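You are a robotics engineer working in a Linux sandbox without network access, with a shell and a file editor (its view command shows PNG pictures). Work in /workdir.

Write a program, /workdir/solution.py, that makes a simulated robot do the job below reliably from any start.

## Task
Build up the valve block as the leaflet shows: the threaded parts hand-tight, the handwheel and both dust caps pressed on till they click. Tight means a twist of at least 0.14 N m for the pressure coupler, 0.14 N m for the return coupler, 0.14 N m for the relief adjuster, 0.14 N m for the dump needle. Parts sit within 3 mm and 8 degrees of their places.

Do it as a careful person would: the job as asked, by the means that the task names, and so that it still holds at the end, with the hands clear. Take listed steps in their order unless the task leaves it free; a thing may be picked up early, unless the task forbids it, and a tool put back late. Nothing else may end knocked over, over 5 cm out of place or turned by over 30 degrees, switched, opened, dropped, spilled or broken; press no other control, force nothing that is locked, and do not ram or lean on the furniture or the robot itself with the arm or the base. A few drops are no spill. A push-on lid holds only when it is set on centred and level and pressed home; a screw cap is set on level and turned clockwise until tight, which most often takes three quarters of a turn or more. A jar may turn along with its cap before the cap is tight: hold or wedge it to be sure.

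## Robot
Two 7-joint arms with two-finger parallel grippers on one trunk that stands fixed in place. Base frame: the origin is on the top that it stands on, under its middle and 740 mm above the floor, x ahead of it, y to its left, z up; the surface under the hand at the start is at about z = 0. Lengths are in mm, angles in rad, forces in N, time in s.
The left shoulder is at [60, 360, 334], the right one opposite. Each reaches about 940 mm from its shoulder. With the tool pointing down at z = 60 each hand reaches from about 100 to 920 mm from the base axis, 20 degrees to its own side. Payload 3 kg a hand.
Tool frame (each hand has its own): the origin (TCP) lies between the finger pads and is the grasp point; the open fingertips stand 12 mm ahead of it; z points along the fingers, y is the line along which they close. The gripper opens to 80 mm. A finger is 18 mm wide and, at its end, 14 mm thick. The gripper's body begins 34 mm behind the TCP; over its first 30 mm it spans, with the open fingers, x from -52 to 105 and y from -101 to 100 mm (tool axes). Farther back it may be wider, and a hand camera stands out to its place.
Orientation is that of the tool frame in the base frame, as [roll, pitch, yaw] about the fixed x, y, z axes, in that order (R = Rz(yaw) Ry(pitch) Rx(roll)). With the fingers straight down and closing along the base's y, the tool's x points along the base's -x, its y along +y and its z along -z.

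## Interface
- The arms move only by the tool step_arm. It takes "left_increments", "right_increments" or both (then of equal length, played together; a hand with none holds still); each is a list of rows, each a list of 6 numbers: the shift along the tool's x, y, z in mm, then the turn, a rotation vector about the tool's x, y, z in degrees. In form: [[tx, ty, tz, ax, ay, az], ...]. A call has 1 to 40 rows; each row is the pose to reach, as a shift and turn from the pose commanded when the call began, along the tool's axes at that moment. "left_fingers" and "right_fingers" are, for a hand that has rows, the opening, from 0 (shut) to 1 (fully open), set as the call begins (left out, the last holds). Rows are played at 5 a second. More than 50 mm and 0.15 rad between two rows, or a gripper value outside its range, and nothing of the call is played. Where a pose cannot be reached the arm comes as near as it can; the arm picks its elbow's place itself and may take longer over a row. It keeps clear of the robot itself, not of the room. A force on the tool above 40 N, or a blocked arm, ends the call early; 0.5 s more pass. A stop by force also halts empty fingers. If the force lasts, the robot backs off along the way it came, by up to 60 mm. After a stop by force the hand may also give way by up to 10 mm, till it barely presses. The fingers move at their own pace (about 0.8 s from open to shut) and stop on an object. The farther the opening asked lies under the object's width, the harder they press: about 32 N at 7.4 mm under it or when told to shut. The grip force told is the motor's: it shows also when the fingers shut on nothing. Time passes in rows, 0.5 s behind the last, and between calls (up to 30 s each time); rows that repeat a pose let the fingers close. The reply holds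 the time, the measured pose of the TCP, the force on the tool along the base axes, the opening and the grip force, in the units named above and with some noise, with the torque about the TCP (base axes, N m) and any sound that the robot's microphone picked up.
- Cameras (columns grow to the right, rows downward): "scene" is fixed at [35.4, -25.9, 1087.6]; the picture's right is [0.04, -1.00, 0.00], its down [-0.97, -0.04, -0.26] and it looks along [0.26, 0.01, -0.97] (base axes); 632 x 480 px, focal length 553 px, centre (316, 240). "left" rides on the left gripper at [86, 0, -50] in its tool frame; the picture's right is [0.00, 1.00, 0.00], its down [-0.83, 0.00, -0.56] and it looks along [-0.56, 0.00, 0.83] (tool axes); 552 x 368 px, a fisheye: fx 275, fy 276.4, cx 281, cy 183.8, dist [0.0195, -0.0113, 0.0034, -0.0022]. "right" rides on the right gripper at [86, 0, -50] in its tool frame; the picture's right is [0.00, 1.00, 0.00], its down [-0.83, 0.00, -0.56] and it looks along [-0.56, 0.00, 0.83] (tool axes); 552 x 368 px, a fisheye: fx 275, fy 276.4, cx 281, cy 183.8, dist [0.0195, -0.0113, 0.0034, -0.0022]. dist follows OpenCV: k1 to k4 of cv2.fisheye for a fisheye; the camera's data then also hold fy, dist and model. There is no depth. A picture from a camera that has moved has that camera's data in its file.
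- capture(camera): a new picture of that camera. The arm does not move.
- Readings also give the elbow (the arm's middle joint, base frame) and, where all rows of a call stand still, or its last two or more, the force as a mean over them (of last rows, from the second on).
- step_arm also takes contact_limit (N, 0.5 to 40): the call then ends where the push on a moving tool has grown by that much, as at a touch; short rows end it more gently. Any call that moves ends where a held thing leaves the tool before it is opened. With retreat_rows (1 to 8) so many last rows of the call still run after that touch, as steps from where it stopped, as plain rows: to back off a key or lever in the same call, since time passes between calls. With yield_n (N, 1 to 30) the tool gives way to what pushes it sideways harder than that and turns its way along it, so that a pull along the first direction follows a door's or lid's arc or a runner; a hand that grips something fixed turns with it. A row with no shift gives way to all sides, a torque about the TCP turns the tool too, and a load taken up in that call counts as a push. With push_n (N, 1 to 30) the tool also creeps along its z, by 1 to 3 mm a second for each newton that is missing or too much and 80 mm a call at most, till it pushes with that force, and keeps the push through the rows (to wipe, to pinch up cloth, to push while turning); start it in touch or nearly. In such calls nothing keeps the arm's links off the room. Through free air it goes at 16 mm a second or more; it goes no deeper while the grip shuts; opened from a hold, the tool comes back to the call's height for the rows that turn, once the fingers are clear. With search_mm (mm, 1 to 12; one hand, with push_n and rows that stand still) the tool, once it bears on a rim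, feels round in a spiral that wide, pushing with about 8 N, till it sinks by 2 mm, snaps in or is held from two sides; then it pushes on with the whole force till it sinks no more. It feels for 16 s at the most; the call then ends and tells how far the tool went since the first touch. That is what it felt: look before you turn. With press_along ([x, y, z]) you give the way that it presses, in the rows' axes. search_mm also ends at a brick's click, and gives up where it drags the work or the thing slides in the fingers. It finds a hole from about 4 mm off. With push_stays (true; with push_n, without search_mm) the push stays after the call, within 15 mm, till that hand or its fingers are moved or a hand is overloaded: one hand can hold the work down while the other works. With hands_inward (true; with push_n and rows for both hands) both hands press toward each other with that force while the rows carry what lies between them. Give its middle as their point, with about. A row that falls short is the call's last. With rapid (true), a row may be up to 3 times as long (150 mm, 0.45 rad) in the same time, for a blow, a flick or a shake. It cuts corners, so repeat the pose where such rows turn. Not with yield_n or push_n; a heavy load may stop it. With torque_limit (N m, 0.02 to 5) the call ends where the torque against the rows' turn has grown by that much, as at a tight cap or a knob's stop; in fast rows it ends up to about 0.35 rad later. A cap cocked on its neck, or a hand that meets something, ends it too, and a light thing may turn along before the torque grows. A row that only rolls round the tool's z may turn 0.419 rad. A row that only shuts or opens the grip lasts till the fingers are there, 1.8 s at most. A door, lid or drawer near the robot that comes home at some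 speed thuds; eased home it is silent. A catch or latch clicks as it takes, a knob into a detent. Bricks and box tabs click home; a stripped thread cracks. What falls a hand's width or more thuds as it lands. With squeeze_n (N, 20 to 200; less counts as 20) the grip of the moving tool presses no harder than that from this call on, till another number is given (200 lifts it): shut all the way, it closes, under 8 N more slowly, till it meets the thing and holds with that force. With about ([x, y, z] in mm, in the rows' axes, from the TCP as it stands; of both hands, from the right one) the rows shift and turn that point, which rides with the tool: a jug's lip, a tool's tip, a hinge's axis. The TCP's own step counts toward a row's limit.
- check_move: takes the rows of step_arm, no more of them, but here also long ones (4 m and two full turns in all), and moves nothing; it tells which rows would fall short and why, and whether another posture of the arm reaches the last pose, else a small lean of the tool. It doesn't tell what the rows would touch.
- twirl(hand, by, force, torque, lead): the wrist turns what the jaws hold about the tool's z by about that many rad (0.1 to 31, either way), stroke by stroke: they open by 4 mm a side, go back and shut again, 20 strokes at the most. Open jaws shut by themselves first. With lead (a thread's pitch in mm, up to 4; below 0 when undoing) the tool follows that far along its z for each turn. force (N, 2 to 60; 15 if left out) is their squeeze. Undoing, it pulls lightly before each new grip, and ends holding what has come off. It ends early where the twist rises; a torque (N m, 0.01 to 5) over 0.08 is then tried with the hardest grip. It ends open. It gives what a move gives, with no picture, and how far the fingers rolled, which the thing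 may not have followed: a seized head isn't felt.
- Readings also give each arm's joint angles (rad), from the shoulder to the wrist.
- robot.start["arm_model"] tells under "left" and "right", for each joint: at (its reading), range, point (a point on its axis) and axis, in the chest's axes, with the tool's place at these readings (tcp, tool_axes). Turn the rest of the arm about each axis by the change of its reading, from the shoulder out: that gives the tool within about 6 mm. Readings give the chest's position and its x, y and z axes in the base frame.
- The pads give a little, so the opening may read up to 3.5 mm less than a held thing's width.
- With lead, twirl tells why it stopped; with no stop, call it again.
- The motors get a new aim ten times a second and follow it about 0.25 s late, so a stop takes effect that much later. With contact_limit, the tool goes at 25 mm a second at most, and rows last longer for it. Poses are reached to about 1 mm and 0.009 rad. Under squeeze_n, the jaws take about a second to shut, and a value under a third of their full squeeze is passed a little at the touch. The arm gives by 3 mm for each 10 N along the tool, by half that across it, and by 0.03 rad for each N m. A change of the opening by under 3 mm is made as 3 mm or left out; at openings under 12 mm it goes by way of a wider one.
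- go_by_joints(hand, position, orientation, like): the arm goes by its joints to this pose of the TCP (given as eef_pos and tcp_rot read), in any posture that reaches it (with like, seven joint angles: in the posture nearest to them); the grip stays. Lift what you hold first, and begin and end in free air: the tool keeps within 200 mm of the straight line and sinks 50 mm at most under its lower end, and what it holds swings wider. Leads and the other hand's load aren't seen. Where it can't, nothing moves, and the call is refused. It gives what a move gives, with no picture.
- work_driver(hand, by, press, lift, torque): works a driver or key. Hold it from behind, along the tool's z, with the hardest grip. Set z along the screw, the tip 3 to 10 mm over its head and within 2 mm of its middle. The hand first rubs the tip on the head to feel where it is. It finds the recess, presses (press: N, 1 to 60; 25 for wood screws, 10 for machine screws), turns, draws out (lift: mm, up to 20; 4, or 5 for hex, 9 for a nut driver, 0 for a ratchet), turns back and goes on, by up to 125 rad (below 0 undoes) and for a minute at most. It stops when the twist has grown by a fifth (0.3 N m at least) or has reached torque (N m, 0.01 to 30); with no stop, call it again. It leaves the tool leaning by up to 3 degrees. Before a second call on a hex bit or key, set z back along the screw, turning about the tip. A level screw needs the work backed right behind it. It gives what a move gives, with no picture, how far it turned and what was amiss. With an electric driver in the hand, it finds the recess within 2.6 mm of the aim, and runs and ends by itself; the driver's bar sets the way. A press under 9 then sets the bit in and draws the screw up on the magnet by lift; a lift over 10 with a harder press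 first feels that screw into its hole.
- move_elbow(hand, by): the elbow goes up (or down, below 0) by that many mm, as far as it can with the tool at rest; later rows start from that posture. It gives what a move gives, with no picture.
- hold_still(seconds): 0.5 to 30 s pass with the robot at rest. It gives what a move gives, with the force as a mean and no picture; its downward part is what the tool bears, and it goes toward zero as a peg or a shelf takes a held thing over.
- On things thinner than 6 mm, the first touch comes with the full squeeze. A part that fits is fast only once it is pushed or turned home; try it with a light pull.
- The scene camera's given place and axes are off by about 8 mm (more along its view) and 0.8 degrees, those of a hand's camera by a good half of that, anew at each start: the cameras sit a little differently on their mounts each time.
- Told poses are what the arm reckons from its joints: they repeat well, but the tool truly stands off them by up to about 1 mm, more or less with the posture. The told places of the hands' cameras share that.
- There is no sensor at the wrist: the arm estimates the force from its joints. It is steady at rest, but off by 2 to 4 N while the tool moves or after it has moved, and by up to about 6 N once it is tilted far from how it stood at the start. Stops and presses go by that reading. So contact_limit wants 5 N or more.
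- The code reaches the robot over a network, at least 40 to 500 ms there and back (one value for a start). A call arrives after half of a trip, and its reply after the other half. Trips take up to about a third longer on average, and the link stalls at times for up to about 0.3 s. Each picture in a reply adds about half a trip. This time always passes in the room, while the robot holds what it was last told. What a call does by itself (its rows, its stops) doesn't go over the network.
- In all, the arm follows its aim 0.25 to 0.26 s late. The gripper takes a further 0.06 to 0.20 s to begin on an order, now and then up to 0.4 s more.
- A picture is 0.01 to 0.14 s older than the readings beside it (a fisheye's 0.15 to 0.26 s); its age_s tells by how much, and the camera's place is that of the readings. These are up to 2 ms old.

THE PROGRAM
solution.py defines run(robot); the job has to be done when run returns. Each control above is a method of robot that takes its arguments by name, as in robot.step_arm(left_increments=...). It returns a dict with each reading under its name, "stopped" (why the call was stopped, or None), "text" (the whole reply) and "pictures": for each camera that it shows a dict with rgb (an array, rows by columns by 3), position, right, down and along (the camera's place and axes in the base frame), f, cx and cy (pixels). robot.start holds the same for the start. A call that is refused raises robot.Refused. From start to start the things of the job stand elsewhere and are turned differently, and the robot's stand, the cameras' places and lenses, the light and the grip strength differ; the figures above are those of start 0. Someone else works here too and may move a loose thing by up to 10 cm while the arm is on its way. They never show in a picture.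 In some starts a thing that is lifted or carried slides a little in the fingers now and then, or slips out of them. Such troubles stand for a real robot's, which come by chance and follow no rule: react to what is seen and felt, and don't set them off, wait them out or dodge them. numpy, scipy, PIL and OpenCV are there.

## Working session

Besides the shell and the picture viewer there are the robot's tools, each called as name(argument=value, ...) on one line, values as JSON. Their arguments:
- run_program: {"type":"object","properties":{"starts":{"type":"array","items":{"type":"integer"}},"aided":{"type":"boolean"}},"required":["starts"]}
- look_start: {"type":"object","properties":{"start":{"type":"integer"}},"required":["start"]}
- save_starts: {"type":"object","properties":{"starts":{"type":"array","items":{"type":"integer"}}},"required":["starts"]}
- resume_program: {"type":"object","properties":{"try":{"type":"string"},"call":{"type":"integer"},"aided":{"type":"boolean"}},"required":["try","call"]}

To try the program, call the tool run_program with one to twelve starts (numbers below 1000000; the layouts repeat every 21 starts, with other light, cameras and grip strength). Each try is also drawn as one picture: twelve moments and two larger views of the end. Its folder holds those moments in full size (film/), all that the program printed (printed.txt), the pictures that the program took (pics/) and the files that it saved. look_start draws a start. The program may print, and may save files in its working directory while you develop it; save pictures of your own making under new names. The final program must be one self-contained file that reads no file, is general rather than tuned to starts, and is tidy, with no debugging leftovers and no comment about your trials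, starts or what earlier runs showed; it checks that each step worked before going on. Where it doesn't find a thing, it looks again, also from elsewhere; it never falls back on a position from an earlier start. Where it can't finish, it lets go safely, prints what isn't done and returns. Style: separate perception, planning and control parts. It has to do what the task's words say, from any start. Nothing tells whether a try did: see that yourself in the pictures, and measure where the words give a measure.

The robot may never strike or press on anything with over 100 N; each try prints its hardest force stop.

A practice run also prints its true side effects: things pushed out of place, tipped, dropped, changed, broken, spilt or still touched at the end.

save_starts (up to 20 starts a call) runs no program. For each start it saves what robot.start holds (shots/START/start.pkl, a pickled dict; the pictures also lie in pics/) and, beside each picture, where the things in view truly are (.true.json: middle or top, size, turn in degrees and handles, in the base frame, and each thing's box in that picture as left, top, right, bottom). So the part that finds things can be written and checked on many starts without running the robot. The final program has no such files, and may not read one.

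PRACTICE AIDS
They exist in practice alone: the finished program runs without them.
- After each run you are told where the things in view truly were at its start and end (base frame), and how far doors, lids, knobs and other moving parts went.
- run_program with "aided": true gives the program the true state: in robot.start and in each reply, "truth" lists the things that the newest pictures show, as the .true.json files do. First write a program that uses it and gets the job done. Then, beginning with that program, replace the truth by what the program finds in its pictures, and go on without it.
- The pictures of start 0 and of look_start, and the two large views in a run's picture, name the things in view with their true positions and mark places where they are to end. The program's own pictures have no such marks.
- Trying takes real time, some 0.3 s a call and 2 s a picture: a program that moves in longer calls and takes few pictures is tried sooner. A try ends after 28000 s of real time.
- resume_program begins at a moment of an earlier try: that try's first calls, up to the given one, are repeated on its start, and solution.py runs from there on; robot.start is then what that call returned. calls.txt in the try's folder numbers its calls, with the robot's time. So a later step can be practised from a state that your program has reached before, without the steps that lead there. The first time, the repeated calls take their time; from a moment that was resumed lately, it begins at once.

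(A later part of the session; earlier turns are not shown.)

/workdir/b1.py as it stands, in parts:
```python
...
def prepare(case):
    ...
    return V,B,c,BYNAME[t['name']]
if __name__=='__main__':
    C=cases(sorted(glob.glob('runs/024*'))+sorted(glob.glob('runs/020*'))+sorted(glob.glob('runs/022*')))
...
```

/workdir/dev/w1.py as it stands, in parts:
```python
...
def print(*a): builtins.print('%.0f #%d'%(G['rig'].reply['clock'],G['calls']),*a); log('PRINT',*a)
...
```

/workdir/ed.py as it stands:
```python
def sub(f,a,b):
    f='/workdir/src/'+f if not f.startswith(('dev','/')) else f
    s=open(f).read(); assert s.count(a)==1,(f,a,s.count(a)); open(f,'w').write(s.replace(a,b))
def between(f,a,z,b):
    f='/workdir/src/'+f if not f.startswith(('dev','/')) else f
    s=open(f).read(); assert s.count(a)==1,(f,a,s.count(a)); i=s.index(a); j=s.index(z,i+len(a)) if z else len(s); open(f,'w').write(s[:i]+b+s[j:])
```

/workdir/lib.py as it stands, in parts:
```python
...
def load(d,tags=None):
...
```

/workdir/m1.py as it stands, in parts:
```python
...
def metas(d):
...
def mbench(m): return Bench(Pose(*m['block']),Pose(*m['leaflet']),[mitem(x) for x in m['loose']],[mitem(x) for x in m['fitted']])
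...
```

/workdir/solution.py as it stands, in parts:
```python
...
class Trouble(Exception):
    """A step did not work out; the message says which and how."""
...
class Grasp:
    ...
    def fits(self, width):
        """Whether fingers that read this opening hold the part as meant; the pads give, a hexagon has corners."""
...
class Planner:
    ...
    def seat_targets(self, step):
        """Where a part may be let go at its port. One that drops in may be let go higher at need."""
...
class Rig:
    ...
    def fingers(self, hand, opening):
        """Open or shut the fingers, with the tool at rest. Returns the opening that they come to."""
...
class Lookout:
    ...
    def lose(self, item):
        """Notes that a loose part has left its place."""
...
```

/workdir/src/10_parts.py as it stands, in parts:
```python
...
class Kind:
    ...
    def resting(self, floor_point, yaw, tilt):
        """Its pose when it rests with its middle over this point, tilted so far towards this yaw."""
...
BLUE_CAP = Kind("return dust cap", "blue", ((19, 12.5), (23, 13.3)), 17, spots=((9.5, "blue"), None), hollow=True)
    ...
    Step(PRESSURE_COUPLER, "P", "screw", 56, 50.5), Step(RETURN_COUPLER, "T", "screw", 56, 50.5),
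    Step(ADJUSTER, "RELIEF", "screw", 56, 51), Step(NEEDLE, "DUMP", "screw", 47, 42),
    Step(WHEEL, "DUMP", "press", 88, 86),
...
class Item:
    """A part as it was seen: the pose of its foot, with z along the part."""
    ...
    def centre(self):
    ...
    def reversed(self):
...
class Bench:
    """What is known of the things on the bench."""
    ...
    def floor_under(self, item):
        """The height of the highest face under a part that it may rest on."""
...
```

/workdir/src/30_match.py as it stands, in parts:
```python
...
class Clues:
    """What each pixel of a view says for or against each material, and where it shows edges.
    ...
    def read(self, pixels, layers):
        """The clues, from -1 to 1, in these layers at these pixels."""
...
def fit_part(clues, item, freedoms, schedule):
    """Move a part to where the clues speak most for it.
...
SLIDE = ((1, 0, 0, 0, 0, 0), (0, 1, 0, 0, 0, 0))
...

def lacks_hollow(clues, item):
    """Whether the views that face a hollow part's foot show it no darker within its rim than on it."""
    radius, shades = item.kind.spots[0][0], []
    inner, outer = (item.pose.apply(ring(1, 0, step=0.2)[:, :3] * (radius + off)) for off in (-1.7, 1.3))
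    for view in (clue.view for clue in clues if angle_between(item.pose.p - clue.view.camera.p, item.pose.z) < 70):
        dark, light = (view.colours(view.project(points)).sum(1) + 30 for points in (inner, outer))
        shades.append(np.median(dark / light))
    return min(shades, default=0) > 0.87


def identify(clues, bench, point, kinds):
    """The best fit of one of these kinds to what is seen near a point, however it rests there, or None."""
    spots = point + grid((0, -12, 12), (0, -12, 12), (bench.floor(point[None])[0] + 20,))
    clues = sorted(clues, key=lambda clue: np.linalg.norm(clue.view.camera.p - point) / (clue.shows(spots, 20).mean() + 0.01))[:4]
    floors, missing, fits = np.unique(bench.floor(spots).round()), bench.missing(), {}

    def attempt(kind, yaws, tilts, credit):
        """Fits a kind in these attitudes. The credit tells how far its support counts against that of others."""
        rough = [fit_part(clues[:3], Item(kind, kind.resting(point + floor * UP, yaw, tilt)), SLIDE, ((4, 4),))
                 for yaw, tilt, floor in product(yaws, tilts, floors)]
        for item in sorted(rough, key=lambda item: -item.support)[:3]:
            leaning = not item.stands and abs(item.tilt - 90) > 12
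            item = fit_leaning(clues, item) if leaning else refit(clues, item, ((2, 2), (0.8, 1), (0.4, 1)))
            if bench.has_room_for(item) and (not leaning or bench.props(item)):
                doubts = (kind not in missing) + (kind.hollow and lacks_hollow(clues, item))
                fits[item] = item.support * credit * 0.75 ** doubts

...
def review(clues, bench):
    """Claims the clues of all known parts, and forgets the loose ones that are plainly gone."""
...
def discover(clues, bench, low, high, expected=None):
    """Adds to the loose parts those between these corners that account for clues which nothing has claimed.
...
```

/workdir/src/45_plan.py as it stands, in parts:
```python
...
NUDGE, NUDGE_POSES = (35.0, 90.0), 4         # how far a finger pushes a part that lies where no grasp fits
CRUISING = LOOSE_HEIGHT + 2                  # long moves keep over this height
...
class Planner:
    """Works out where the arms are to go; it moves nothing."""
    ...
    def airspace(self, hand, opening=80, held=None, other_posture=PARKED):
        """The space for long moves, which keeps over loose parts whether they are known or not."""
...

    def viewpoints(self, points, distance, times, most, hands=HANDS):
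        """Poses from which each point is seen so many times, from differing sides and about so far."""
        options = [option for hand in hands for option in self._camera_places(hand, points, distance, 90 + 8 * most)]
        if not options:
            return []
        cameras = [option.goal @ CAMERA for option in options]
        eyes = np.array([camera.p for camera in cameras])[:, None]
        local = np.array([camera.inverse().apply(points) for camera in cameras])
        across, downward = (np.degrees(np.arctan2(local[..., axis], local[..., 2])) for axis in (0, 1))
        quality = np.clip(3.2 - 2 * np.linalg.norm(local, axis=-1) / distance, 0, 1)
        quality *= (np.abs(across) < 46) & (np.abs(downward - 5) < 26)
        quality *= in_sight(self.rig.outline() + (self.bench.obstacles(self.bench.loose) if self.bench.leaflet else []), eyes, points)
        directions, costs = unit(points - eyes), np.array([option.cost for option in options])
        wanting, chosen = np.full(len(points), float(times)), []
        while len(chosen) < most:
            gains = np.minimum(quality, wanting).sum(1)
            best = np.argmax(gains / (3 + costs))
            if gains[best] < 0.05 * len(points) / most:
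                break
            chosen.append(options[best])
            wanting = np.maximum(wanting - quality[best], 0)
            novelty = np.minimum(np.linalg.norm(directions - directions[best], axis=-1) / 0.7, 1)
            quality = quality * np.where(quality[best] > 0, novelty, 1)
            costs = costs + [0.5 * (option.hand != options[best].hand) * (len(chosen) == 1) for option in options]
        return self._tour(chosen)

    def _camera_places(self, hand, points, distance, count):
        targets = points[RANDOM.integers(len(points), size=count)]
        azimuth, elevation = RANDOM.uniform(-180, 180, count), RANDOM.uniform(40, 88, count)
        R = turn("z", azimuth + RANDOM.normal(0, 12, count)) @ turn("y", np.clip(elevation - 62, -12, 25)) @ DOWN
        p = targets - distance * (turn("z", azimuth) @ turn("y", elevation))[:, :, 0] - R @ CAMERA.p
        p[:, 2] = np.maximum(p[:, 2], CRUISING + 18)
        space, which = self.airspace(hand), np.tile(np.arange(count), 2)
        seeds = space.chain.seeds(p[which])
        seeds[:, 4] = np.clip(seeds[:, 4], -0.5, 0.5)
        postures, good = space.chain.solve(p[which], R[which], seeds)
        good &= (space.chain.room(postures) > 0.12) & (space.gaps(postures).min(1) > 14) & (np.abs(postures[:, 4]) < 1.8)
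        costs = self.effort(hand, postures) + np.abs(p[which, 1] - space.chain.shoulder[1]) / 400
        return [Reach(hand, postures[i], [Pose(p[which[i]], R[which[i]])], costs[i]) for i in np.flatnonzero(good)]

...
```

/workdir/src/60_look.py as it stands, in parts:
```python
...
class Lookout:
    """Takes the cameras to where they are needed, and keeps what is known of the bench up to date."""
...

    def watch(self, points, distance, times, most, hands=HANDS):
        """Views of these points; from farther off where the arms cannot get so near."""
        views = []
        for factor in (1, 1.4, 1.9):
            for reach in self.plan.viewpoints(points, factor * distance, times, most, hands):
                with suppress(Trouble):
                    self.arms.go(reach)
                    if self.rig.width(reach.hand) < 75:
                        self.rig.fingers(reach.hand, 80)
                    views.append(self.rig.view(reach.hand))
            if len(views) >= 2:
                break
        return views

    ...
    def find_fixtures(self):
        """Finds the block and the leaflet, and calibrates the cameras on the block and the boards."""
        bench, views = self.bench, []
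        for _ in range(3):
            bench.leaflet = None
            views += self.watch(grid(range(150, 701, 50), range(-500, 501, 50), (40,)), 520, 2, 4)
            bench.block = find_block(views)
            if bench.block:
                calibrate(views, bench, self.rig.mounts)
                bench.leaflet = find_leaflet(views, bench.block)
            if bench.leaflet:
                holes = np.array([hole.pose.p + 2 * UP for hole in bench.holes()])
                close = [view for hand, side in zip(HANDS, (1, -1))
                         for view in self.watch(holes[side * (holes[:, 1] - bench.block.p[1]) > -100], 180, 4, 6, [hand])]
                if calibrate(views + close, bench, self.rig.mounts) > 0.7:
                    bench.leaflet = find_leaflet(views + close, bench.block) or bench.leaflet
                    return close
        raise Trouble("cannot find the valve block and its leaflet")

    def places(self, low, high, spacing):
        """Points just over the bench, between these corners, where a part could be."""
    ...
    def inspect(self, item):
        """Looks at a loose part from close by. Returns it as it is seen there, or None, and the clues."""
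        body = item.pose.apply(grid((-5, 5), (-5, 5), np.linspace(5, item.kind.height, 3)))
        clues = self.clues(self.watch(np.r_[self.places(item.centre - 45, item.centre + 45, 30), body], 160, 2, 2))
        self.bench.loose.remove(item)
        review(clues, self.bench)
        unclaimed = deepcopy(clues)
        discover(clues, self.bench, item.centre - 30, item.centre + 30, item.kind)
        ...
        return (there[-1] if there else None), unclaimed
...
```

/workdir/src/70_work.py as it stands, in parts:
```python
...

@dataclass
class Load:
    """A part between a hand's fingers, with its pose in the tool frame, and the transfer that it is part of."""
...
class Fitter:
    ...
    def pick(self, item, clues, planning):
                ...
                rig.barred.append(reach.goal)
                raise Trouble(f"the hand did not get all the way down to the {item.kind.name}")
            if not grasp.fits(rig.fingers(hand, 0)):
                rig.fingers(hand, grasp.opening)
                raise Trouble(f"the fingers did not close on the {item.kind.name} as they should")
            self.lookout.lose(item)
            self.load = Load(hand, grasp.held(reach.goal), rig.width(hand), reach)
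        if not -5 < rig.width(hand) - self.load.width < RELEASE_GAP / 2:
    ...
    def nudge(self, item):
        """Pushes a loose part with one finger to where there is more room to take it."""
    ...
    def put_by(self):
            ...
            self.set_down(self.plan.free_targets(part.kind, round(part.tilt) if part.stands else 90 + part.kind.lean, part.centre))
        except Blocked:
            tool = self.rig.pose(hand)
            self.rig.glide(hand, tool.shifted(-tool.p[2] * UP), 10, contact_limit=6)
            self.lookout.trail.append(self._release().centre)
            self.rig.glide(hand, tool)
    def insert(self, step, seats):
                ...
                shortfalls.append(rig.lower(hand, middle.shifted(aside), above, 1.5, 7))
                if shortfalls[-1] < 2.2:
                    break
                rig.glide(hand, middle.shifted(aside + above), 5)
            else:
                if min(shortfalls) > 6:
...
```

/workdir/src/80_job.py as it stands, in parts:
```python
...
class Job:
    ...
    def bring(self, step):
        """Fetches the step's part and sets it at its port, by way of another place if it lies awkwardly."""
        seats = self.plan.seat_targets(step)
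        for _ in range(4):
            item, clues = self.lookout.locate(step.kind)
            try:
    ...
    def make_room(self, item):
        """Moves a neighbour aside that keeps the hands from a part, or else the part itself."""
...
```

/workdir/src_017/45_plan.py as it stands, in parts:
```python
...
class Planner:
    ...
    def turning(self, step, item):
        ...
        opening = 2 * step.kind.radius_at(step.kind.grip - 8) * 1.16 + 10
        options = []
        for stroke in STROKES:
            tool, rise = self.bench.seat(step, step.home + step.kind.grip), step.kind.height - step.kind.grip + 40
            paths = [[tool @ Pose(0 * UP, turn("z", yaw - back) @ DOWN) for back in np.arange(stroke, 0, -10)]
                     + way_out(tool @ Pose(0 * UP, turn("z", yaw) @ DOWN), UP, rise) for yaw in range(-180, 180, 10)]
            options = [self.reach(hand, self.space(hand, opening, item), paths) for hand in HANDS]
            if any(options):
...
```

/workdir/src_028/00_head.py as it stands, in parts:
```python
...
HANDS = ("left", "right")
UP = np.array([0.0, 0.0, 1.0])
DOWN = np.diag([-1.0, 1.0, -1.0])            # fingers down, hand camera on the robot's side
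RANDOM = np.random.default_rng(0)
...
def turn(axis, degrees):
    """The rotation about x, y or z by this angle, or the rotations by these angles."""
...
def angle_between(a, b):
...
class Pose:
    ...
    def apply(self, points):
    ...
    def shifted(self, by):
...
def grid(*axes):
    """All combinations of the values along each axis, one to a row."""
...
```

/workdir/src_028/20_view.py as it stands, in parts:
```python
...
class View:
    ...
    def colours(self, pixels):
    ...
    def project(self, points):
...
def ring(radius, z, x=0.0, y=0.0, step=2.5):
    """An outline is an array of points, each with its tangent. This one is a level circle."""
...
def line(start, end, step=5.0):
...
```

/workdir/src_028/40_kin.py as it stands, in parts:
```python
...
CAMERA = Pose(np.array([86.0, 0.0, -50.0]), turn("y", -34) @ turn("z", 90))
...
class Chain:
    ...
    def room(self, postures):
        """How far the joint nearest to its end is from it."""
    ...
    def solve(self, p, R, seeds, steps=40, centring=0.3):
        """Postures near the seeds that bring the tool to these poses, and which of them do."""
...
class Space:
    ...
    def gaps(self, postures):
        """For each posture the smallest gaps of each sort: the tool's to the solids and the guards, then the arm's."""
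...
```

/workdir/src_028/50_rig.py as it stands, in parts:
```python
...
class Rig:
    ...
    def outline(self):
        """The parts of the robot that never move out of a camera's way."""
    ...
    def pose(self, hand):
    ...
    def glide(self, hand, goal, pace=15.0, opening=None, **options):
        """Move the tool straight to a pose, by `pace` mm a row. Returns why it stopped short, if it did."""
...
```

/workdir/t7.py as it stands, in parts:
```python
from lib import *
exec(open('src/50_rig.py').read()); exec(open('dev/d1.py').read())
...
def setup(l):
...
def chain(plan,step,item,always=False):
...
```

View /workdir/v/a.png

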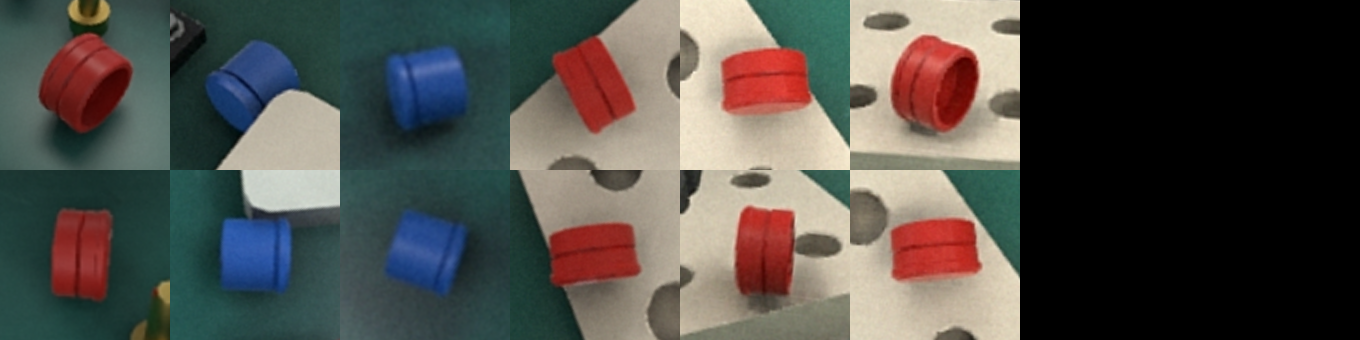

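```bash
cd /workdir && export OMP_NUM_THREADS=1; cat > e1.py <<'E'
from ed import sub, between
between('30_match.py','def lacks_hollow(clues, item):','def identify','''def foot_shade(clues, item):
    """How much lighter than its rim a hollow part's foot is within, at the least, in the views that face it; else nan."""
    radius, shades = item.kind.spots[0][0], []
    inner, outer = (item.pose.apply(ring(1, 0, step=0.2)[:, :3] * (radius + off)) for off in (-1.7, 1.3))
    for view in (clue.view for clue in clues if angle_between(item.pose.p - clue.view.camera.p, item.pose.z) < 70):
        within, rim = (view.colours(view.project(points)).sum(1) + 30 for points in (inner, outer))
        shades.append(np.median(within / rim))
    return min(shades, default=np.nan)


def seems_reversed(clues, item):
    """Whether a hollow part shows a closed end where its foot should be, or a hollow where its top should be."""
    return item.kind.hollow and (foot_shade(clues, item) > 0.87 or foot_shade(clues, item.reversed()) < 0.8)


''')
sub('30_match.py','(kind not in missing) + (kind.hollow and lacks_hollow(clues, item))','int(kind not in missing) + int(seems_reversed(clues, item))')
sub('45_plan.py','''    def viewpoints(self, points, distance, times, most, hands=HANDS):
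        """Poses from which each point is seen so many times, from differing sides and about so far."""''','''    def viewpoints(self, points, distance, times, most, hands=HANDS, along=None):
        """Poses from which each point is seen so many times, from differing sides, about so far, and best along a line."""''')
sub('45_plan.py','''        wanting, chosen = np.full(len(points), float(times)), []
''','''        if along is not None:
            quality *= np.where(np.abs(directions @ along) > 0.55, 1, 0.3)
        wanting, chosen = np.full(len(points), float(times)), []
''')
sub('60_look.py','def watch(self, points, distance, times, most, hands=HANDS):','def watch(self, points, distance, times, most, **wishes):')
sub('60_look.py','factor * distance, times, most, hands)','factor * distance, times, most, **wishes)')
sub('60_look.py','180, 4, 6, [hand])]','180, 4, 6, hands=[hand])]')
sub('60_look.py','''        clues = self.clues(self.watch(np.r_[self.places(item.centre - 45, item.centre + 45, 30), body], 160, 2, 2))
''','''        points = np.r_[self.places(item.centre - 45, item.centre + 45, 30), body]
        clues = self.clues(self.watch(points, 160, 2, 2, along=item.pose.z if item.kind.hollow and not item.stands else None))
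''')
E
python e1.py; python b2.py "'cap' in t['name']"; cat > e11.py <<'E'
from b1 import *
C=pickle.load(open('cases.pkl','rb'))
for i,c in enumerate(C):
    t=c[2]
    if 'cap' in t['name']:
        V,B,p,k=prepare(c); clues=[Clues(v,B,RIG.outline()) for v in V]; it=identify(clues,B,p*(1,1,0),[k]); print(i,t['name'][:3],t['tilt'],round(it.tilt),'%.2f %.2f'%(foot_shade(clues,it),foot_shade(clues,it.reversed())),end=' | ')
E
python e11.py
```

```text
338 028_start13 pressure dust cap [240.0, -405.0, 39.0] 92 -> TILT m0.47 e6.0 tilt0
47 bad 1 cpu 0.40
pressure dust cap 28 [0.79 0.85 0.86 0.88] err 0.57
return dust cap 18 [0.74 0.82 0.84 0.87] err 0.75
0 pre 0 0 nan 1.02 | 1 ret 0 0 nan 0.97 | 4 pre 0 0 nan 1.02 | 5 ret 0 0 nan 1.01 | 14 pre 90 90 nan nan | 24 pre 0 0 nan 0.98 | 25 ret 0 0 nan 1.01 | 28 pre 180 180 0.66 nan | 29 ret 0 0 nan 1.00 | 38 pre 0 0 nan 1.01 | 39 ret 180 180 0.47 nan | 42 pre 0 0 nan 1.00 | 50 ret 0 0 nan 1.00 | 53 ret 90 90 nan nan | 61 pre 0 0 nan 1.02 | 62 ret 0 0 nan 1.01 | 64 pre 180 180 0.67 nan | 65 ret 90 90 nan nan | 106 pre 0 0 nan 1.01 | 107 ret 0 0 nan 1.01 | 121 pre 0 0 nan 1.01 | 122 ret 0 0 nan 1.01 | 134 pre 0 0 nan 1.00 | 148 pre 0 0 nan 1.00 | 160 pre 0 0 nan 1.00 | 161 ret 0 0 nan 1.02 | 174 pre 0 0 nan 1.01 | 175 ret 0 0 nan 0.99 | 188 pre 0 0 nan 1.00 | 189 ret 0 0 nan 1.01 | 202 pre 0 0 nan 1.02 | 203 ret 0 0 nan 1.01 | 227 pre 0 0 nan 0.99 | 228 pre 0 0 nan 1.01 | 243 pre 0 0 nan 1.00 | 244 ret 0 0 nan 1.00 | 265 pre 0 0 nan 1.00 | 278 pre 0 0 nan 1.02 | 279 ret 0 0 nan 1.01 | 292 pre 0 0 nan 1.01 | 293 ret 0 0 nan 1.01 | 337 pre 180 180 0.55 nan | 338 pre 92 90 nan nan | 339 pre 180 180 0.60 nan | 340 pre 90 90 nan nan | 341 pre 180 180 0.61 nan | 342 pre 90 90 0.59 nan | 
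```

```bash
cd /workdir && export OMP_NUM_THREADS=1; cat > e12.py <<'E'
from b1 import *
exec(open('t7.py').read().split("if __name__")[0].replace('from lib import *','')); exec(open('src/60_look.py').read())
d='runs/028_start13'; M=metas(d); m=[m for m in M if m['call']<=1753][-1]; B=mbench(m); rig,_,_=setup(0); plan=Planner(rig,B)
it=[i for i in B.loose if i.kind is BLUE_CAP][0]; print(it.centre,[(i.kind.name,i.centre) for i in B.loose])
class A: pass
a=A(); a.rig=rig; a.plan=plan; lo=Lookout(a)
body = it.pose.apply(grid((-5, 5), (-5, 5), np.linspace(5, it.kind.height, 3))); pts=np.r_[lo.places(it.centre - 45, it.centre + 45, 30), body]
for f in (1,1.4,1.9):
    print(f,[[len(plan._camera_places(h,pts,160*f,106)) for h in HANDS] for _ in range(4)],[len(plan.viewpoints(pts,160*f,2,2)) for _ in range(6)])
E
python e12.py; sed -n 1085,1098p runs/028_start13/log.txt | cut -c1-200
```

```text
[ 126.33 -463.59   11.5 ] [('return dust cap', array([ 126.33, -463.59,   11.5 ]))]
1 [[0, 0], [0, 0], [0, 0], [0, 0]] [0, 0, 0, 0, 0, 0]
1.4 [[0, 0], [0, 0], [0, 0], [0, 0]] [0, 0, 0, 0, 0, 0]
1.9 [[0, 0], [0, 2], [0, 0], [0, 0]] [2, 1, 0, 0, 0, 1]
 3801.1 #1747     step_arm left [ 268.6 -193.2  167.4] yaw30 w 0.0 F [1.8, -0.3, 1.0] M [0.16, 0.19, 0.11]   
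 3803.4 #1748     step_arm left [ 269.  -193.5  144.1] yaw30 w 0.0 F [1.3, -1.8, 1.6] M [0.2, 0.09, 0.42]   
 3807.2 #1749     step_arm left [ 269.3 -194.   139.8] yaw30 w 0.0 F [0.9, -0.9, 2.7] M [0.1, -0.03, 0.21]  stopped in row 16 (left hand): contact 
 3813.8 #1750     step_arm left [ 269.3 -194.1  138.7] yaw30 w 0.0 F [0.2, -0.8, 3.1] M [0.28, 0.12, 0.18] {'heard': 'snap'} stopped in row 30 (left hand): contact 
 3815.0 #1751     step_arm left [ 268.5 -193.7  167.1] yaw30 w 0.0 F [1.3, -2.6, 0.6] M [0.3, 0.03, -0.1]   
 3816.2 #1753 GAUGE pressure dust cap at P 108.7 home 108.5 true ([108.0, 126.0], 0, [-0.3, -0.0])
 3816.2 #1753 ===== return dust cap at T
 3816.2 #1753 PRINT return dust cap at T: cannot bring a camera to where it is needed
 3816.2 #1753 ===== return dust cap at T
 3816.2 #1753 PRINT return dust cap at T: cannot bring a camera to where it is needed
 3816.2 #1753 ===== return dust cap at T
 3816.2 #1753 PRINT return dust cap at T: cannot bring a camera to where it is needed
 3816.2 #1753 ===== return dust cap at T
 3833.9 #1759     step_arm right [ 184.  -622.1  181.7] yaw-68 w 79.7 F [-0.2, -3.2, 2.0] M [0.25, -0.16, -0.07]   
```

```bash
cd /workdir && export OMP_NUM_THREADS=1; cat > e13.py <<'E'
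from b1 import *
C=pickle.load(open('cases.pkl','rb')); V,B,p,k=prepare(C[338]); clues=[Clues(v,B,RIG.outline()) for v in V]; review(clues,B)
_id=identify
def identify(clues,bench,point,kinds):
    r=_id(clues,bench,point,kinds); print(point,[k.name for k in kinds],r and (r.kind.name,r.centre,r.tilt,r.match)); return r
import b1,lib
discover.__globals__['identify']=identify
_h=Bench.has_room_for
def h(s,i): r=_h(s,i); print('   ',i.kind.name,i.centre,round(i.tilt),round(i.match,2),r,s.floor_under(i)); return r
Bench.has_room_for=h
discover(clues,B,p-30,p+30,k); print(p)
E
python e13.py
```

```text
    pressure dust cap [ 240.  -404.6   33. ] 0 0.47 True 23.999999999924
    pressure dust cap [ 241.6 -401.     9. ] 0 0.38 False 0.0
    pressure dust cap [ 240.  -404.6   33. ] 180 0.42 True 23.999999999924
    pressure dust cap [ 241.6 -401.     9. ] 180 0.37 False 0.0
    pressure dust cap [ 242.  -401.8   15.2] 90 0.8 False 0.0
    pressure dust cap [ 242.  -401.8   15.2] 90 0.8 False 0.0
    pressure dust cap [ 242.  -401.8   15.2] 90 0.82 False 0.0
    pressure dust cap [ 241.6  -405.     26.81] 95 0.86 False 0.0
    pressure dust cap [ 243.2  -405.4    11.41] 56 0.77 False 0.0
    pressure dust cap [ 244.6  -404.8    15.81] 134 0.71 False 0.0
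[ 242. -399.    0.] ['pressure dust cap'] ('pressure dust cap', array([ 240. , -404.6,   33. ]), 0.0, np.float64(0.46940601025437234))
[ 240. -405.   39.]
```

```bash
cd /workdir && export OMP_NUM_THREADS=1; cat > e1.py <<'E'
from ed import sub, between
sub('30_match.py','''        rough = [fit_part(clues[:3], Item(kind, kind.resting(point + floor * UP, yaw, tilt)), SLIDE, ((4, 4),))
                 for yaw, tilt, floor in product(yaws, tilts, floors)]
        for item in sorted(rough, key=lambda item: -item.support)[:3]:
''','''        rough = [[fit_part(clues[:3], Item(kind, kind.resting(point + floor * UP, yaw, tilt)), SLIDE, ((4, 4),))
                  for yaw, tilt in product(yaws, tilts)] for floor in floors]
        for item in (item for items in rough for item in sorted(items, key=lambda item: -item.support)[:3]):
''')
E
python e1.py; cat > e14.py <<'E'
from t7 import *
rig,B,plan=setup(13)
def places(self,hand,target,distance,count,el,az,pit,pn,q5):
    azimuth, elevation = RANDOM.uniform(-180, 180, count), RANDOM.uniform(*el, count)
    R = turn("z", azimuth + RANDOM.normal(0, az, count)) @ turn("y", np.clip(elevation - 62+RANDOM.normal(0,pn,count), *pit)) @ DOWN
    p = target - distance * (turn("z", azimuth) @ turn("y", elevation))[:, :, 0] - R @ CAMERA.p
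    p[:, 2] = np.maximum(p[:, 2], CRUISING + 18)
    space, which = self.airspace(hand), np.tile(np.arange(count), 2)
    seeds = space.chain.seeds(p[which]); seeds[:, 4] = np.clip(seeds[:, 4], -q5[0], q5[0])
    postures, g0 = space.chain.solve(p[which], R[which], seeds)
    g1=g0&(space.chain.room(postures) > 0.12); g2=g1&(space.gaps(postures).min(1) > 14); g3=g2&(np.abs(postures[:, 4]) < q5[1])
    return g0.sum(),g1.sum(),g2.sum(),g3.sum(),np.c_[azimuth,elevation][which[g3]][:4].round().tolist()
for T in ((126,-464,12),(60,-200,12),(184,-352,12)):
  for d in (160,224,304):
    print(T,d,[places(plan,h,np.array(T,float),d,300,(40,88),12,(-12,25),0,(0.5,1.8))[:4] for h in HANDS],[places(plan,h,np.array(T,float),d,300,(30,88),20,(-45,40),12,(0.5,1.8)) for h in HANDS[1:]],places(plan,'right',np.array(T,float),d,300,(30,88),20,(-45,40),12,(3,3))[:4])
E
python e14.py
```

```text
(126, -464, 12) 160 [(np.int64(166), np.int64(163), np.int64(0), np.int64(0)), (np.int64(33), np.int64(0), np.int64(0), np.int64(0))] [(np.int64(49), np.int64(1), np.int64(1), np.int64(1), [[143.0, 31.0]])] (np.int64(56), np.int64(3), np.int64(1), np.int64(1))
(126, -464, 12) 224 [(np.int64(155), np.int64(146), np.int64(0), np.int64(0)), (np.int64(4), np.int64(0), np.int64(0), np.int64(0))] [(np.int64(48), np.int64(11), np.int64(10), np.int64(10), [[83.0, 42.0], [124.0, 33.0], [109.0, 31.0], [144.0, 40.0]])] (np.int64(56), np.int64(4), np.int64(4), np.int64(4))
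(126, -464, 12) 304 [(np.int64(164), np.int64(161), np.int64(0), np.int64(0)), (np.int64(55), np.int64(0), np.int64(0), np.int64(0))] [(np.int64(96), np.int64(31), np.int64(27), np.int64(27), [[162.0, 37.0], [108.0, 41.0], [126.0, 33.0], [60.0, 45.0]])] (np.int64(102), np.int64(38), np.int64(34), np.int64(34))
(60, -200, 12) 160 [(np.int64(518), np.int64(502), np.int64(54), np.int64(54)), (np.int64(78), np.int64(8), np.int64(0), np.int64(0))] [(np.int64(110), np.int64(7), np.int64(0), np.int64(0), [])] (np.int64(117), np.int64(15), np.int64(2), np.int64(2))
(60, -200, 12) 224 [(np.int64(504), np.int64(498), np.int64(79), np.int64(79)), (np.int64(39), np.int64(0), np.int64(0), np.int64(0))] [(np.int64(95), np.int64(26), np.int64(7), np.int64(7), [[-110.0, 32.0], [-136.0, 35.0], [-30.0, 43.0], [-80.0, 51.0]])] (np.int64(100), np.int64(17), np.int64(5), np.int64(5))
(60, -200, 12) 304 [(np.int64(490), np.int64(466), np.int64(81), np.int64(81)), (np.int64(93), np.int64(14), np.int64(6), np.int64(6))] [(np.int64(133), np.int64(52), np.int64(18), np.int64(18), [[-146.0, 48.0], [-128.0, 52.0], [-128.0, 37.0], [-3.0, 32.0]])] (np.int64(151), np.int64(57), np.int64(30), np.int64(30))
(184, -352, 12) 160 [(np.int64(464), np.int64(454), np.int64(0), np.int64(0)), (np.int64(56), np.int64(1), np.int64(0), np.int64(0))] [(np.int64(76), np.int64(2), np.int64(0), np.int64(0), [])] (np.int64(70), np.int64(3), np.int64(0), np.int64(0))
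(184, -352, 12) 224 [(np.int64(430), np.int64(423), np.int64(24), np.int64(24)), (np.int64(9), np.int64(0), np.int64(0), np.int64(0))] [(np.int64(46), np.int64(6), np.int64(4), np.int64(4), [[124.0, 39.0], [-177.0, 33.0], [-177.0, 33.0], [-156.0, 30.0]])] (np.int64(61), np.int64(7), np.int64(6), np.int64(6))
(184, -352, 12) 304 [(np.int64(408), np.int64(394), np.int64(59), np.int64(59)), (np.int64(61), np.int64(1), np.int64(0), np.int64(0))] [(np.int64(124), np.int64(33), np.int64(29), np.int64(29), [[140.0, 35.0], [164.0, 43.0], [170.0, 35.0], [119.0, 35.0]])] (np.int64(117), np.int64(51), np.int64(38), np.int64(38))
```

```bash
cd /workdir && export OMP_NUM_THREADS=1; cat > e1.py <<'E'
from ed import sub, between
sub('45_plan.py','''        options = [option for hand in hands for option in self._camera_places(hand, points, distance, 90 + 8 * most)]
        if not options:
''','''        options = []
        for count, elevations, dip in ((90 + 8 * most, (40, 88), 12), (600, (28, 60), 40)):
            if len(options) < 8:
                options += [place for hand in hands for place in self._camera_places(hand, points, distance, count, elevations, dip)]
        if not options:
''')
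sub('45_plan.py','''    def _camera_places(self, hand, points, distance, count):
''','''    def _camera_places(self, hand, points, distance, count, elevations, dip):
        """Random places that a hand can look at the points from, with its camera's side lowered by up to this dip."""
''')
sub('45_plan.py','RANDOM.uniform(40, 88, count)','RANDOM.uniform(*elevations, count)')
sub('45_plan.py','np.clip(elevation - 62, -12, 25)','np.clip(elevation - 62, -dip, 25)')
E
python e1.py; cat > e12.py <<'E'
from t7 import *
exec(open('src/60_look.py').read())
class A: pass
for l in eval(sys.argv[1]):
    rig,B,plan=setup(l); a=A(); a.rig=rig; a.plan=plan; lo=Lookout(a); out=[]
    for it in B.loose:
        body = it.pose.apply(grid((-5, 5), (-5, 5), np.linspace(5, it.kind.height, 3))); pts=np.r_[lo.places(it.centre - 45, it.centre + 45, 30), body]; n=[]
        for f in (1,1.4,1.9):
            n.append(len(plan.viewpoints(pts,160*f,2,2)))
            if sum(n)>=2: break
        if n!=[2]: out.append((it.kind.name,it.centre[:2].round().tolist(),n))
    print(l,out,flush=True)
E
(python e12.py "range(0,21,2)" > o1.txt &); python e12.py "range(1,21,2)"; sleep 8; cat o1.txt; python b2.py
```

```text
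1 []
3 []
5 []
7 []
9 []
11 []
13 [('return dust cap', [126.0, -464.0], [0, 2])]
15 []
17 [('return dust cap', [94.0, -476.0], [0, 2])]
19 []
0 []
2 []
4 []
6 [('check spring', [187.0, 425.0], [1, 2]), ('return dust cap', [159.0, -421.0], [1, 2])]
8 []
10 []
12 []
14 []
16 []
18 []
20 [('check poppet', [187.0, 448.0], [0, 2])]
7 024_start11 pressure coupler [231.0, -207.0, 57.0] 0 -> TILT m0.36 e2.8 tilt180
8 024_start11 return coupler [240.0, -181.0, 52.0] 0 -> ok m0.26 e0.9 tilt0
59 024_start37 check spring [414.0, -49.0, 7.0] 90 -> KIND relief poppet m0.52 e21.4 tilt0
163 020_start20 check poppet [187.0, 448.0, 21.0] 0 -> ok m0.30 e1.3 tilt0
255 022_start6 check poppet [355.0, 130.0, 31.0] 0 -> ok m0.29 e1.6 tilt0
309 028_start14 check poppet [357.0, 44.0, 11.0] 76 -> KIND check spring m0.30 e5.8 tilt90
312 028_start14 check poppet [357.0, 44.0, 11.0] 76 -> TILT m0.38 e3.5 tilt65
333 028_start20 return coupler [253.0, 71.0, 88.0] 0 -> ok m0.26 e0.4 tilt0
334 028_start7 check spring [447.0, -22.0, 7.0] 90 -> ok m0.22 e0.4 tilt90
335 028_start9 check poppet [218.0, -183.0, 66.0] 97 -> ok m0.10 e0.4 tilt97
336 028_start9 check poppet [218.0, -183.0, 66.0] 97 -> ok m0.10 e0.4 tilt97
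346 bad 4 cpu 0.63
check poppet 48 [0.1  0.41 0.44 0.56] err 0.57
relief poppet 38 [0.53 0.58 0.61 0.73] err 0.62
check spring 44 [0.22 0.49 0.56 0.63] err 0.59
relief spring 22 [0.33 0.67 0.77 0.81] err 0.70
pressure coupler 26 [0.45 0.59 0.61 0.69] err 0.81
return coupler 36 [0.26 0.42 0.46 0.58] err 0.58
relief adjuster 27 [0.34 0.63 0.65 0.73] err 0.67
dump needle 26 [0.35 0.46 0.49 0.55] err 0.86
dump handwheel 28 [0.76 0.83 0.84 0.88] err 0.84
pressure dust cap 29 [0.79 0.85 0.86 0.88] err 0.59
return dust cap 18 [0.74 0.82 0.84 0.87] err 0.75
```

```bash
cd /workdir && export OMP_NUM_THREADS=1; cat > e1.py <<'E'
from ed import sub, between
sub('70_work.py','''                if shortfalls[-1] < 2.2:
                    break
                rig.glide(hand, middle.shifted(aside + above), 5)
''','''                if shortfalls[-1] < 2.5 or rig.glide(hand, middle.shifted(aside + above), 5, contact_limit=20):
                    break                    # it is in, or the thread has caught it already
''')
sub('10_parts.py','"screw", 47, 42)','"screw", 48, 42)')
E
python e1.py; sed -n 640,752p runs/028_start20/log.txt | grep -v "step_arm" | cut -c1-200; sed -n 385,495p runs/028_start13/log.txt | grep -v "step_arm" | cut -c1-200 | tail -32
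```

```text
 2564.3 #1089 FORCED DROP dump handwheel [337.1 136.6 172.2]
 2564.3 #1089 PRINT dump handwheel at DUMP: forced drop
 2565.4 #1090 ===== dump handwheel at DUMP
 2591.1 #1106 searched dump handwheel ['dump handwheel c[390.7 146.2   8.5] tilt180.0 m0.85 s5203 ERR[-0.3  0.2 -0.5] ttilt180']
 2607.2 #1115 inspect dump handwheel c[390.7 146.2   8.5] tilt180.0 m0.89 s3509 ERR[-0.3  0.2 -0.5] ttilt180
 2607.2 #1115 plan None cpu 261
 2607.2 #1115 plan ('right', 'pitch 14>76', 'w40.0 o62.0 cost 4.0 3.3 tot 9.5', 'to', [297.0, -181.0, 48.0]) cpu 280
 2659.6 #1125 confirm dump handwheel c[390.7 146.2   8.5] tilt180.0 m0.87 s4916 ERR[-0.  -0.3  0.5] ttilt180
 2665.3 #1128 LOWERED short 2.9 miss [ 0.3 -0.4 -2.9]
 2668.4 #1129 PRINT dump handwheel at DUMP: the hand did not get all the way down to the dump handwheel
 2668.4 #1129 ===== dump handwheel at DUMP
 2680.2 #1137 inspect dump handwheel c[390.3 146.6   8.5] tilt180.0 m0.86 s3314 ERR[-0.7  0.6 -0.5] ttilt180
 2680.2 #1137 plan None cpu 349
 2680.2 #1137 plan ('left', 'pitch 22>68', 'w40.0 o62.0 cost 5.3 2.8 tot 9.6', 'to', [304.0, 424.0, 41.0]) cpu 365
 2731.4 #1147 confirm dump handwheel c[390.3 146.3   8.5] tilt180.0 m0.85 s4670 ERR[-0.1 -0.7  0.6] ttilt180
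 2736.4 #1150 LOWERED short 1.4 miss [ 0.1  0.  -1.4]
 2741.4 #1152 set_down
 2754.9 #1158 LOWERED short 3.0 miss [ 2.6 -0.4 -1.6]
 2769.1 #1165 BLOCKED right found no clear way for the arm [-1.99, -0.1, -0.11, 1.9, -0.01, 1.3, -0.79] [0.63, 1.19, 0.99, 1.17, -0.78, 1.27, -1.77]
 2794.4 #1172 inspect dump handwheel c[289.  424.6  40. ] tilt90.0 m0.79 s3019 ERR[0.  0.6 0. ] ttilt87
 2794.4 #1172 plan ('left', 'pitch 20>70', 'w40.0 o62.0 cost 0.6 1.0 tot 6.0', 'to', [262.0, 84.0, 94.0]) cpu 385
 2811.8 #1179 confirm dump handwheel c[289.3 424.6  40. ] tilt90.0 m0.82 s4702 ERR[-0.3  0.6  0.1] ttilt87
 2817.6 #1182 LOWERED short -0.5 miss [ 0.2 -0.   0.5]
 2822.0 #1184 insert
 2834.2 #1191 HELD left dump handwheel c[261.5  84.2 124.4] tilt0.2 m0.00 s0 ERR[ -5.3  -0.6 -12.9] ttilt55 pitch 70 drift [-0.2 -0.2 -0.3] yaw 59
 2838.8 #1194 LOWERED short 17.3 miss [16.7  0.1 -4.8]
 2844.0 #1198 LOWERED short 17.4 miss [16.5 -0.7 -5.6]
 2849.2 #1202 LOWERED short 18.2 miss [17.4  0.  -5.6]
 2854.4 #1206 LOWERED short 19.0 miss [17.7 -0.  -7.1]
 2859.8 #1210 LOWERED short 17.5 miss [16.5  0.3 -5.9]
 2865.0 #1214 LOWERED short 19.1 miss [18.1  0.1 -6.4]
 2870.5 #1218 LOWERED short 16.5 miss [15.7 -0.2 -5.1]
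 2876.1 #1222 LOWERED short 18.8 miss [17.8 -0.2 -6. ]
 2881.8 #1226 LOWERED short 17.4 miss [16.4  0.8 -6. ]
 2887.2 #1230 LOWERED short 17.5 miss [16.5  0.4 -5.9]
 2892.7 #1234 LOWERED short 18.9 miss [18.   0.2 -5.8]
 2896.2 #1236 PRINT dump handwheel at DUMP: the dump handwheel at DUMP does not go in
 2896.2 #1236 set_down
 1589.0 #812 plan ('right', 'pitch 0>0', 'w27.0 o47.0 cost 3.1 2.0 tot 10.3', 'to', [441.0, -486.0, 17.0]) cpu 272
 1608.8 #820 confirm return coupler c[ 345.2 -300.5   13. ] tilt97.0 m0.46 s2781 ERR[-0.4 -0.3 -0. ] ttilt96
 1613.0 #823 LOWERED short 6.5 miss [ 0.5  0.4 -6.5]
 1615.2 #824 PRINT return coupler at T: the hand did not get all the way down to the return coupler
 1615.2 #824 ===== return coupler at T
 1656.7 #842 inspect return coupler c[ 345.2 -300.8   13. ] tilt97.0 m0.46 s1863 ERR[0.2 0.2 0. ] ttilt96
 1656.7 #842 plan None cpu 286
 1656.7 #842 plan ('right', 'pitch 0>0', 'w27.0 o38.0 cost 3.2 2.9 tot 11.6', 'to', [430.0, -483.0, 15.0]) cpu 290
 1702.7 #858 confirm return coupler c[ 344.9 -301.1   13. ] tilt97.0 m0.46 s2819 ERR[-0.1 -0.1 -0. ] ttilt96
 1707.0 #861 LOWERED short 8.0 miss [ 0.6  0.4 -8. ]
 1709.4 #862 PRINT return coupler at T: the hand did not get all the way down to the return coupler
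 1709.4 #862 ===== return coupler at T
 1727.0 #873 inspect return coupler c[ 344.  -300.8   13. ] tilt97.0 m0.54 s2096 ERR[-1.   0.2  0. ] ttilt96
 1727.0 #873 plan None cpu 304
 1727.0 #873 plan ('right', 'pitch 15>15', 'w27.0 o38.0 cost 4.4 1.8 tot 11.8', 'to', [438.0, -480.0, 16.0]) cpu 308
 1740.8 #879 confirm return coupler c[ 344.6 -300.5   13. ] tilt97.0 m0.47 s2656 ERR[-0.6  0.3  0.1] ttilt96
 1745.4 #882 LOWERED short 4.1 miss [ 0.2 -0.4 -4.1]
 1747.7 #883 PRINT return coupler at T: the hand did not get all the way down to the return coupler
 1747.7 #883 ===== return coupler at T
 1763.1 #893 inspect return coupler c[ 345.2 -300.8   13. ] tilt97.0 m0.49 s1941 ERR[0.2 0.2 0. ] ttilt96
 1763.1 #893 plan None cpu 312
 1763.1 #893 plan ('right', 'pitch 0>0', 'w27.0 o38.0 cost 3.2 2.8 tot 11.1', 'to', [430.0, -480.0, 15.0]) cpu 314
 1780.5 #901 confirm return coupler c[ 345.2 -300.5   13. ] tilt97.0 m0.46 s2702 ERR[-0.4 -0.3 -0. ] ttilt96
 1785.0 #904 LOWERED short 8.1 miss [-0.5  0.3 -8.1]
 1787.2 #905 PRINT return coupler at T: the hand did not get all the way down to the return coupler
 1787.2 #905 ===== return coupler at T
 1807.6 #918 inspect return coupler c[ 345.6 -301.2   13. ] tilt97.0 m0.49 s1956 ERR[ 0.6 -0.2  0. ] ttilt96
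 1807.6 #918 plan None cpu 319
 1807.6 #918 plan ('right', 'pitch 18>0', 'w56.0 o70.0 cost 7.5 2.5 tot 11.9', 'to', [420.0, -481.0, 16.0]) cpu 323
 1824.4 #925 confirm return coupler c[ 345.3 -301.2   13. ] tilt97.0 m0.52 s3074 ERR[-0.2 -0.3 -0.1] ttilt96
 1828.7 #928 LOWERED short -0.3 miss [ 0.8 -0.4  0.3]
 1832.9 #930 set_down
```

```bash
cd /workdir && export OMP_NUM_THREADS=1; cat > e1.py <<'E'
from ed import sub, between
sub('70_work.py','''@dataclass
class Load:''','''class Balked(Trouble):
    """The fingers could not get round a part as planned."""


@dataclass
class Load:''')
sub('70_work.py','''                raise Trouble(f"the hand did not get all the way down to the {item.kind.name}")
            if not grasp.fits(rig.fingers(hand, 0)):
                rig.fingers(hand, grasp.opening)
                raise Trouble(f"the fingers did not close on the {item.kind.name} as they should")
            self.lookout.lose(item)
''','''                raise Balked(f"the hand did not get all the way down to the {item.kind.name}")
            width = rig.fingers(hand, 0)
            if width > 2 and not grasp.fits(width):
                rig.fingers(hand, grasp.opening)
                raise Balked(f"the fingers did not close on the {item.kind.name} as they should")
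            self.lookout.lose(item)
            if width <= 2:
                raise Trouble(f"the fingers closed on nothing where the {item.kind.name} seemed to be")
''')
sub('80_job.py','''        seats = self.plan.seat_targets(step)
        for _ in range(4):
''','''        seats, balks = self.plan.seat_targets(step), 0
        for _ in range(6):
''')
sub('80_job.py','''            except Blocked:
                self.make_room(item)
                continue
''','''            except (Balked, Blocked) as trouble:
                print(f"{step}: {trouble}")
                balks += 1
                if isinstance(trouble, Blocked) or balks % 3 == 0:
                    self.make_room(item)
                continue
''')
E
python e1.py; cat src/*.py dev/w1.py dev/drop.py > solution.py; python -c "import solution"
```

```text
(no output)
```

```bash
cd /workdir && cat >> dev/drop.py <<'E'
_loc=Lookout.locate; NUDGED=set()
def loc(s,kind):
    r=_loc(s,kind)
    if G['step'] not in NUDGED and DR.random()<(0.1 if r[0].stands else 0.4):
        NUDGED.add(G['step'])
        try: G['job'].fitter.nudge(r[0]); print('FORCED NUDGE',kind.name,r[0].centre)
        except Blocked as e: print('no nudge',e)
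        r=_loc(s,kind)
    return r
Lookout.locate=loc
E
cat src/*.py dev/w1.py dev/drop.py > solution.py; python -c "import solution"; rm -f log.txt
```

```text
(no output)
```

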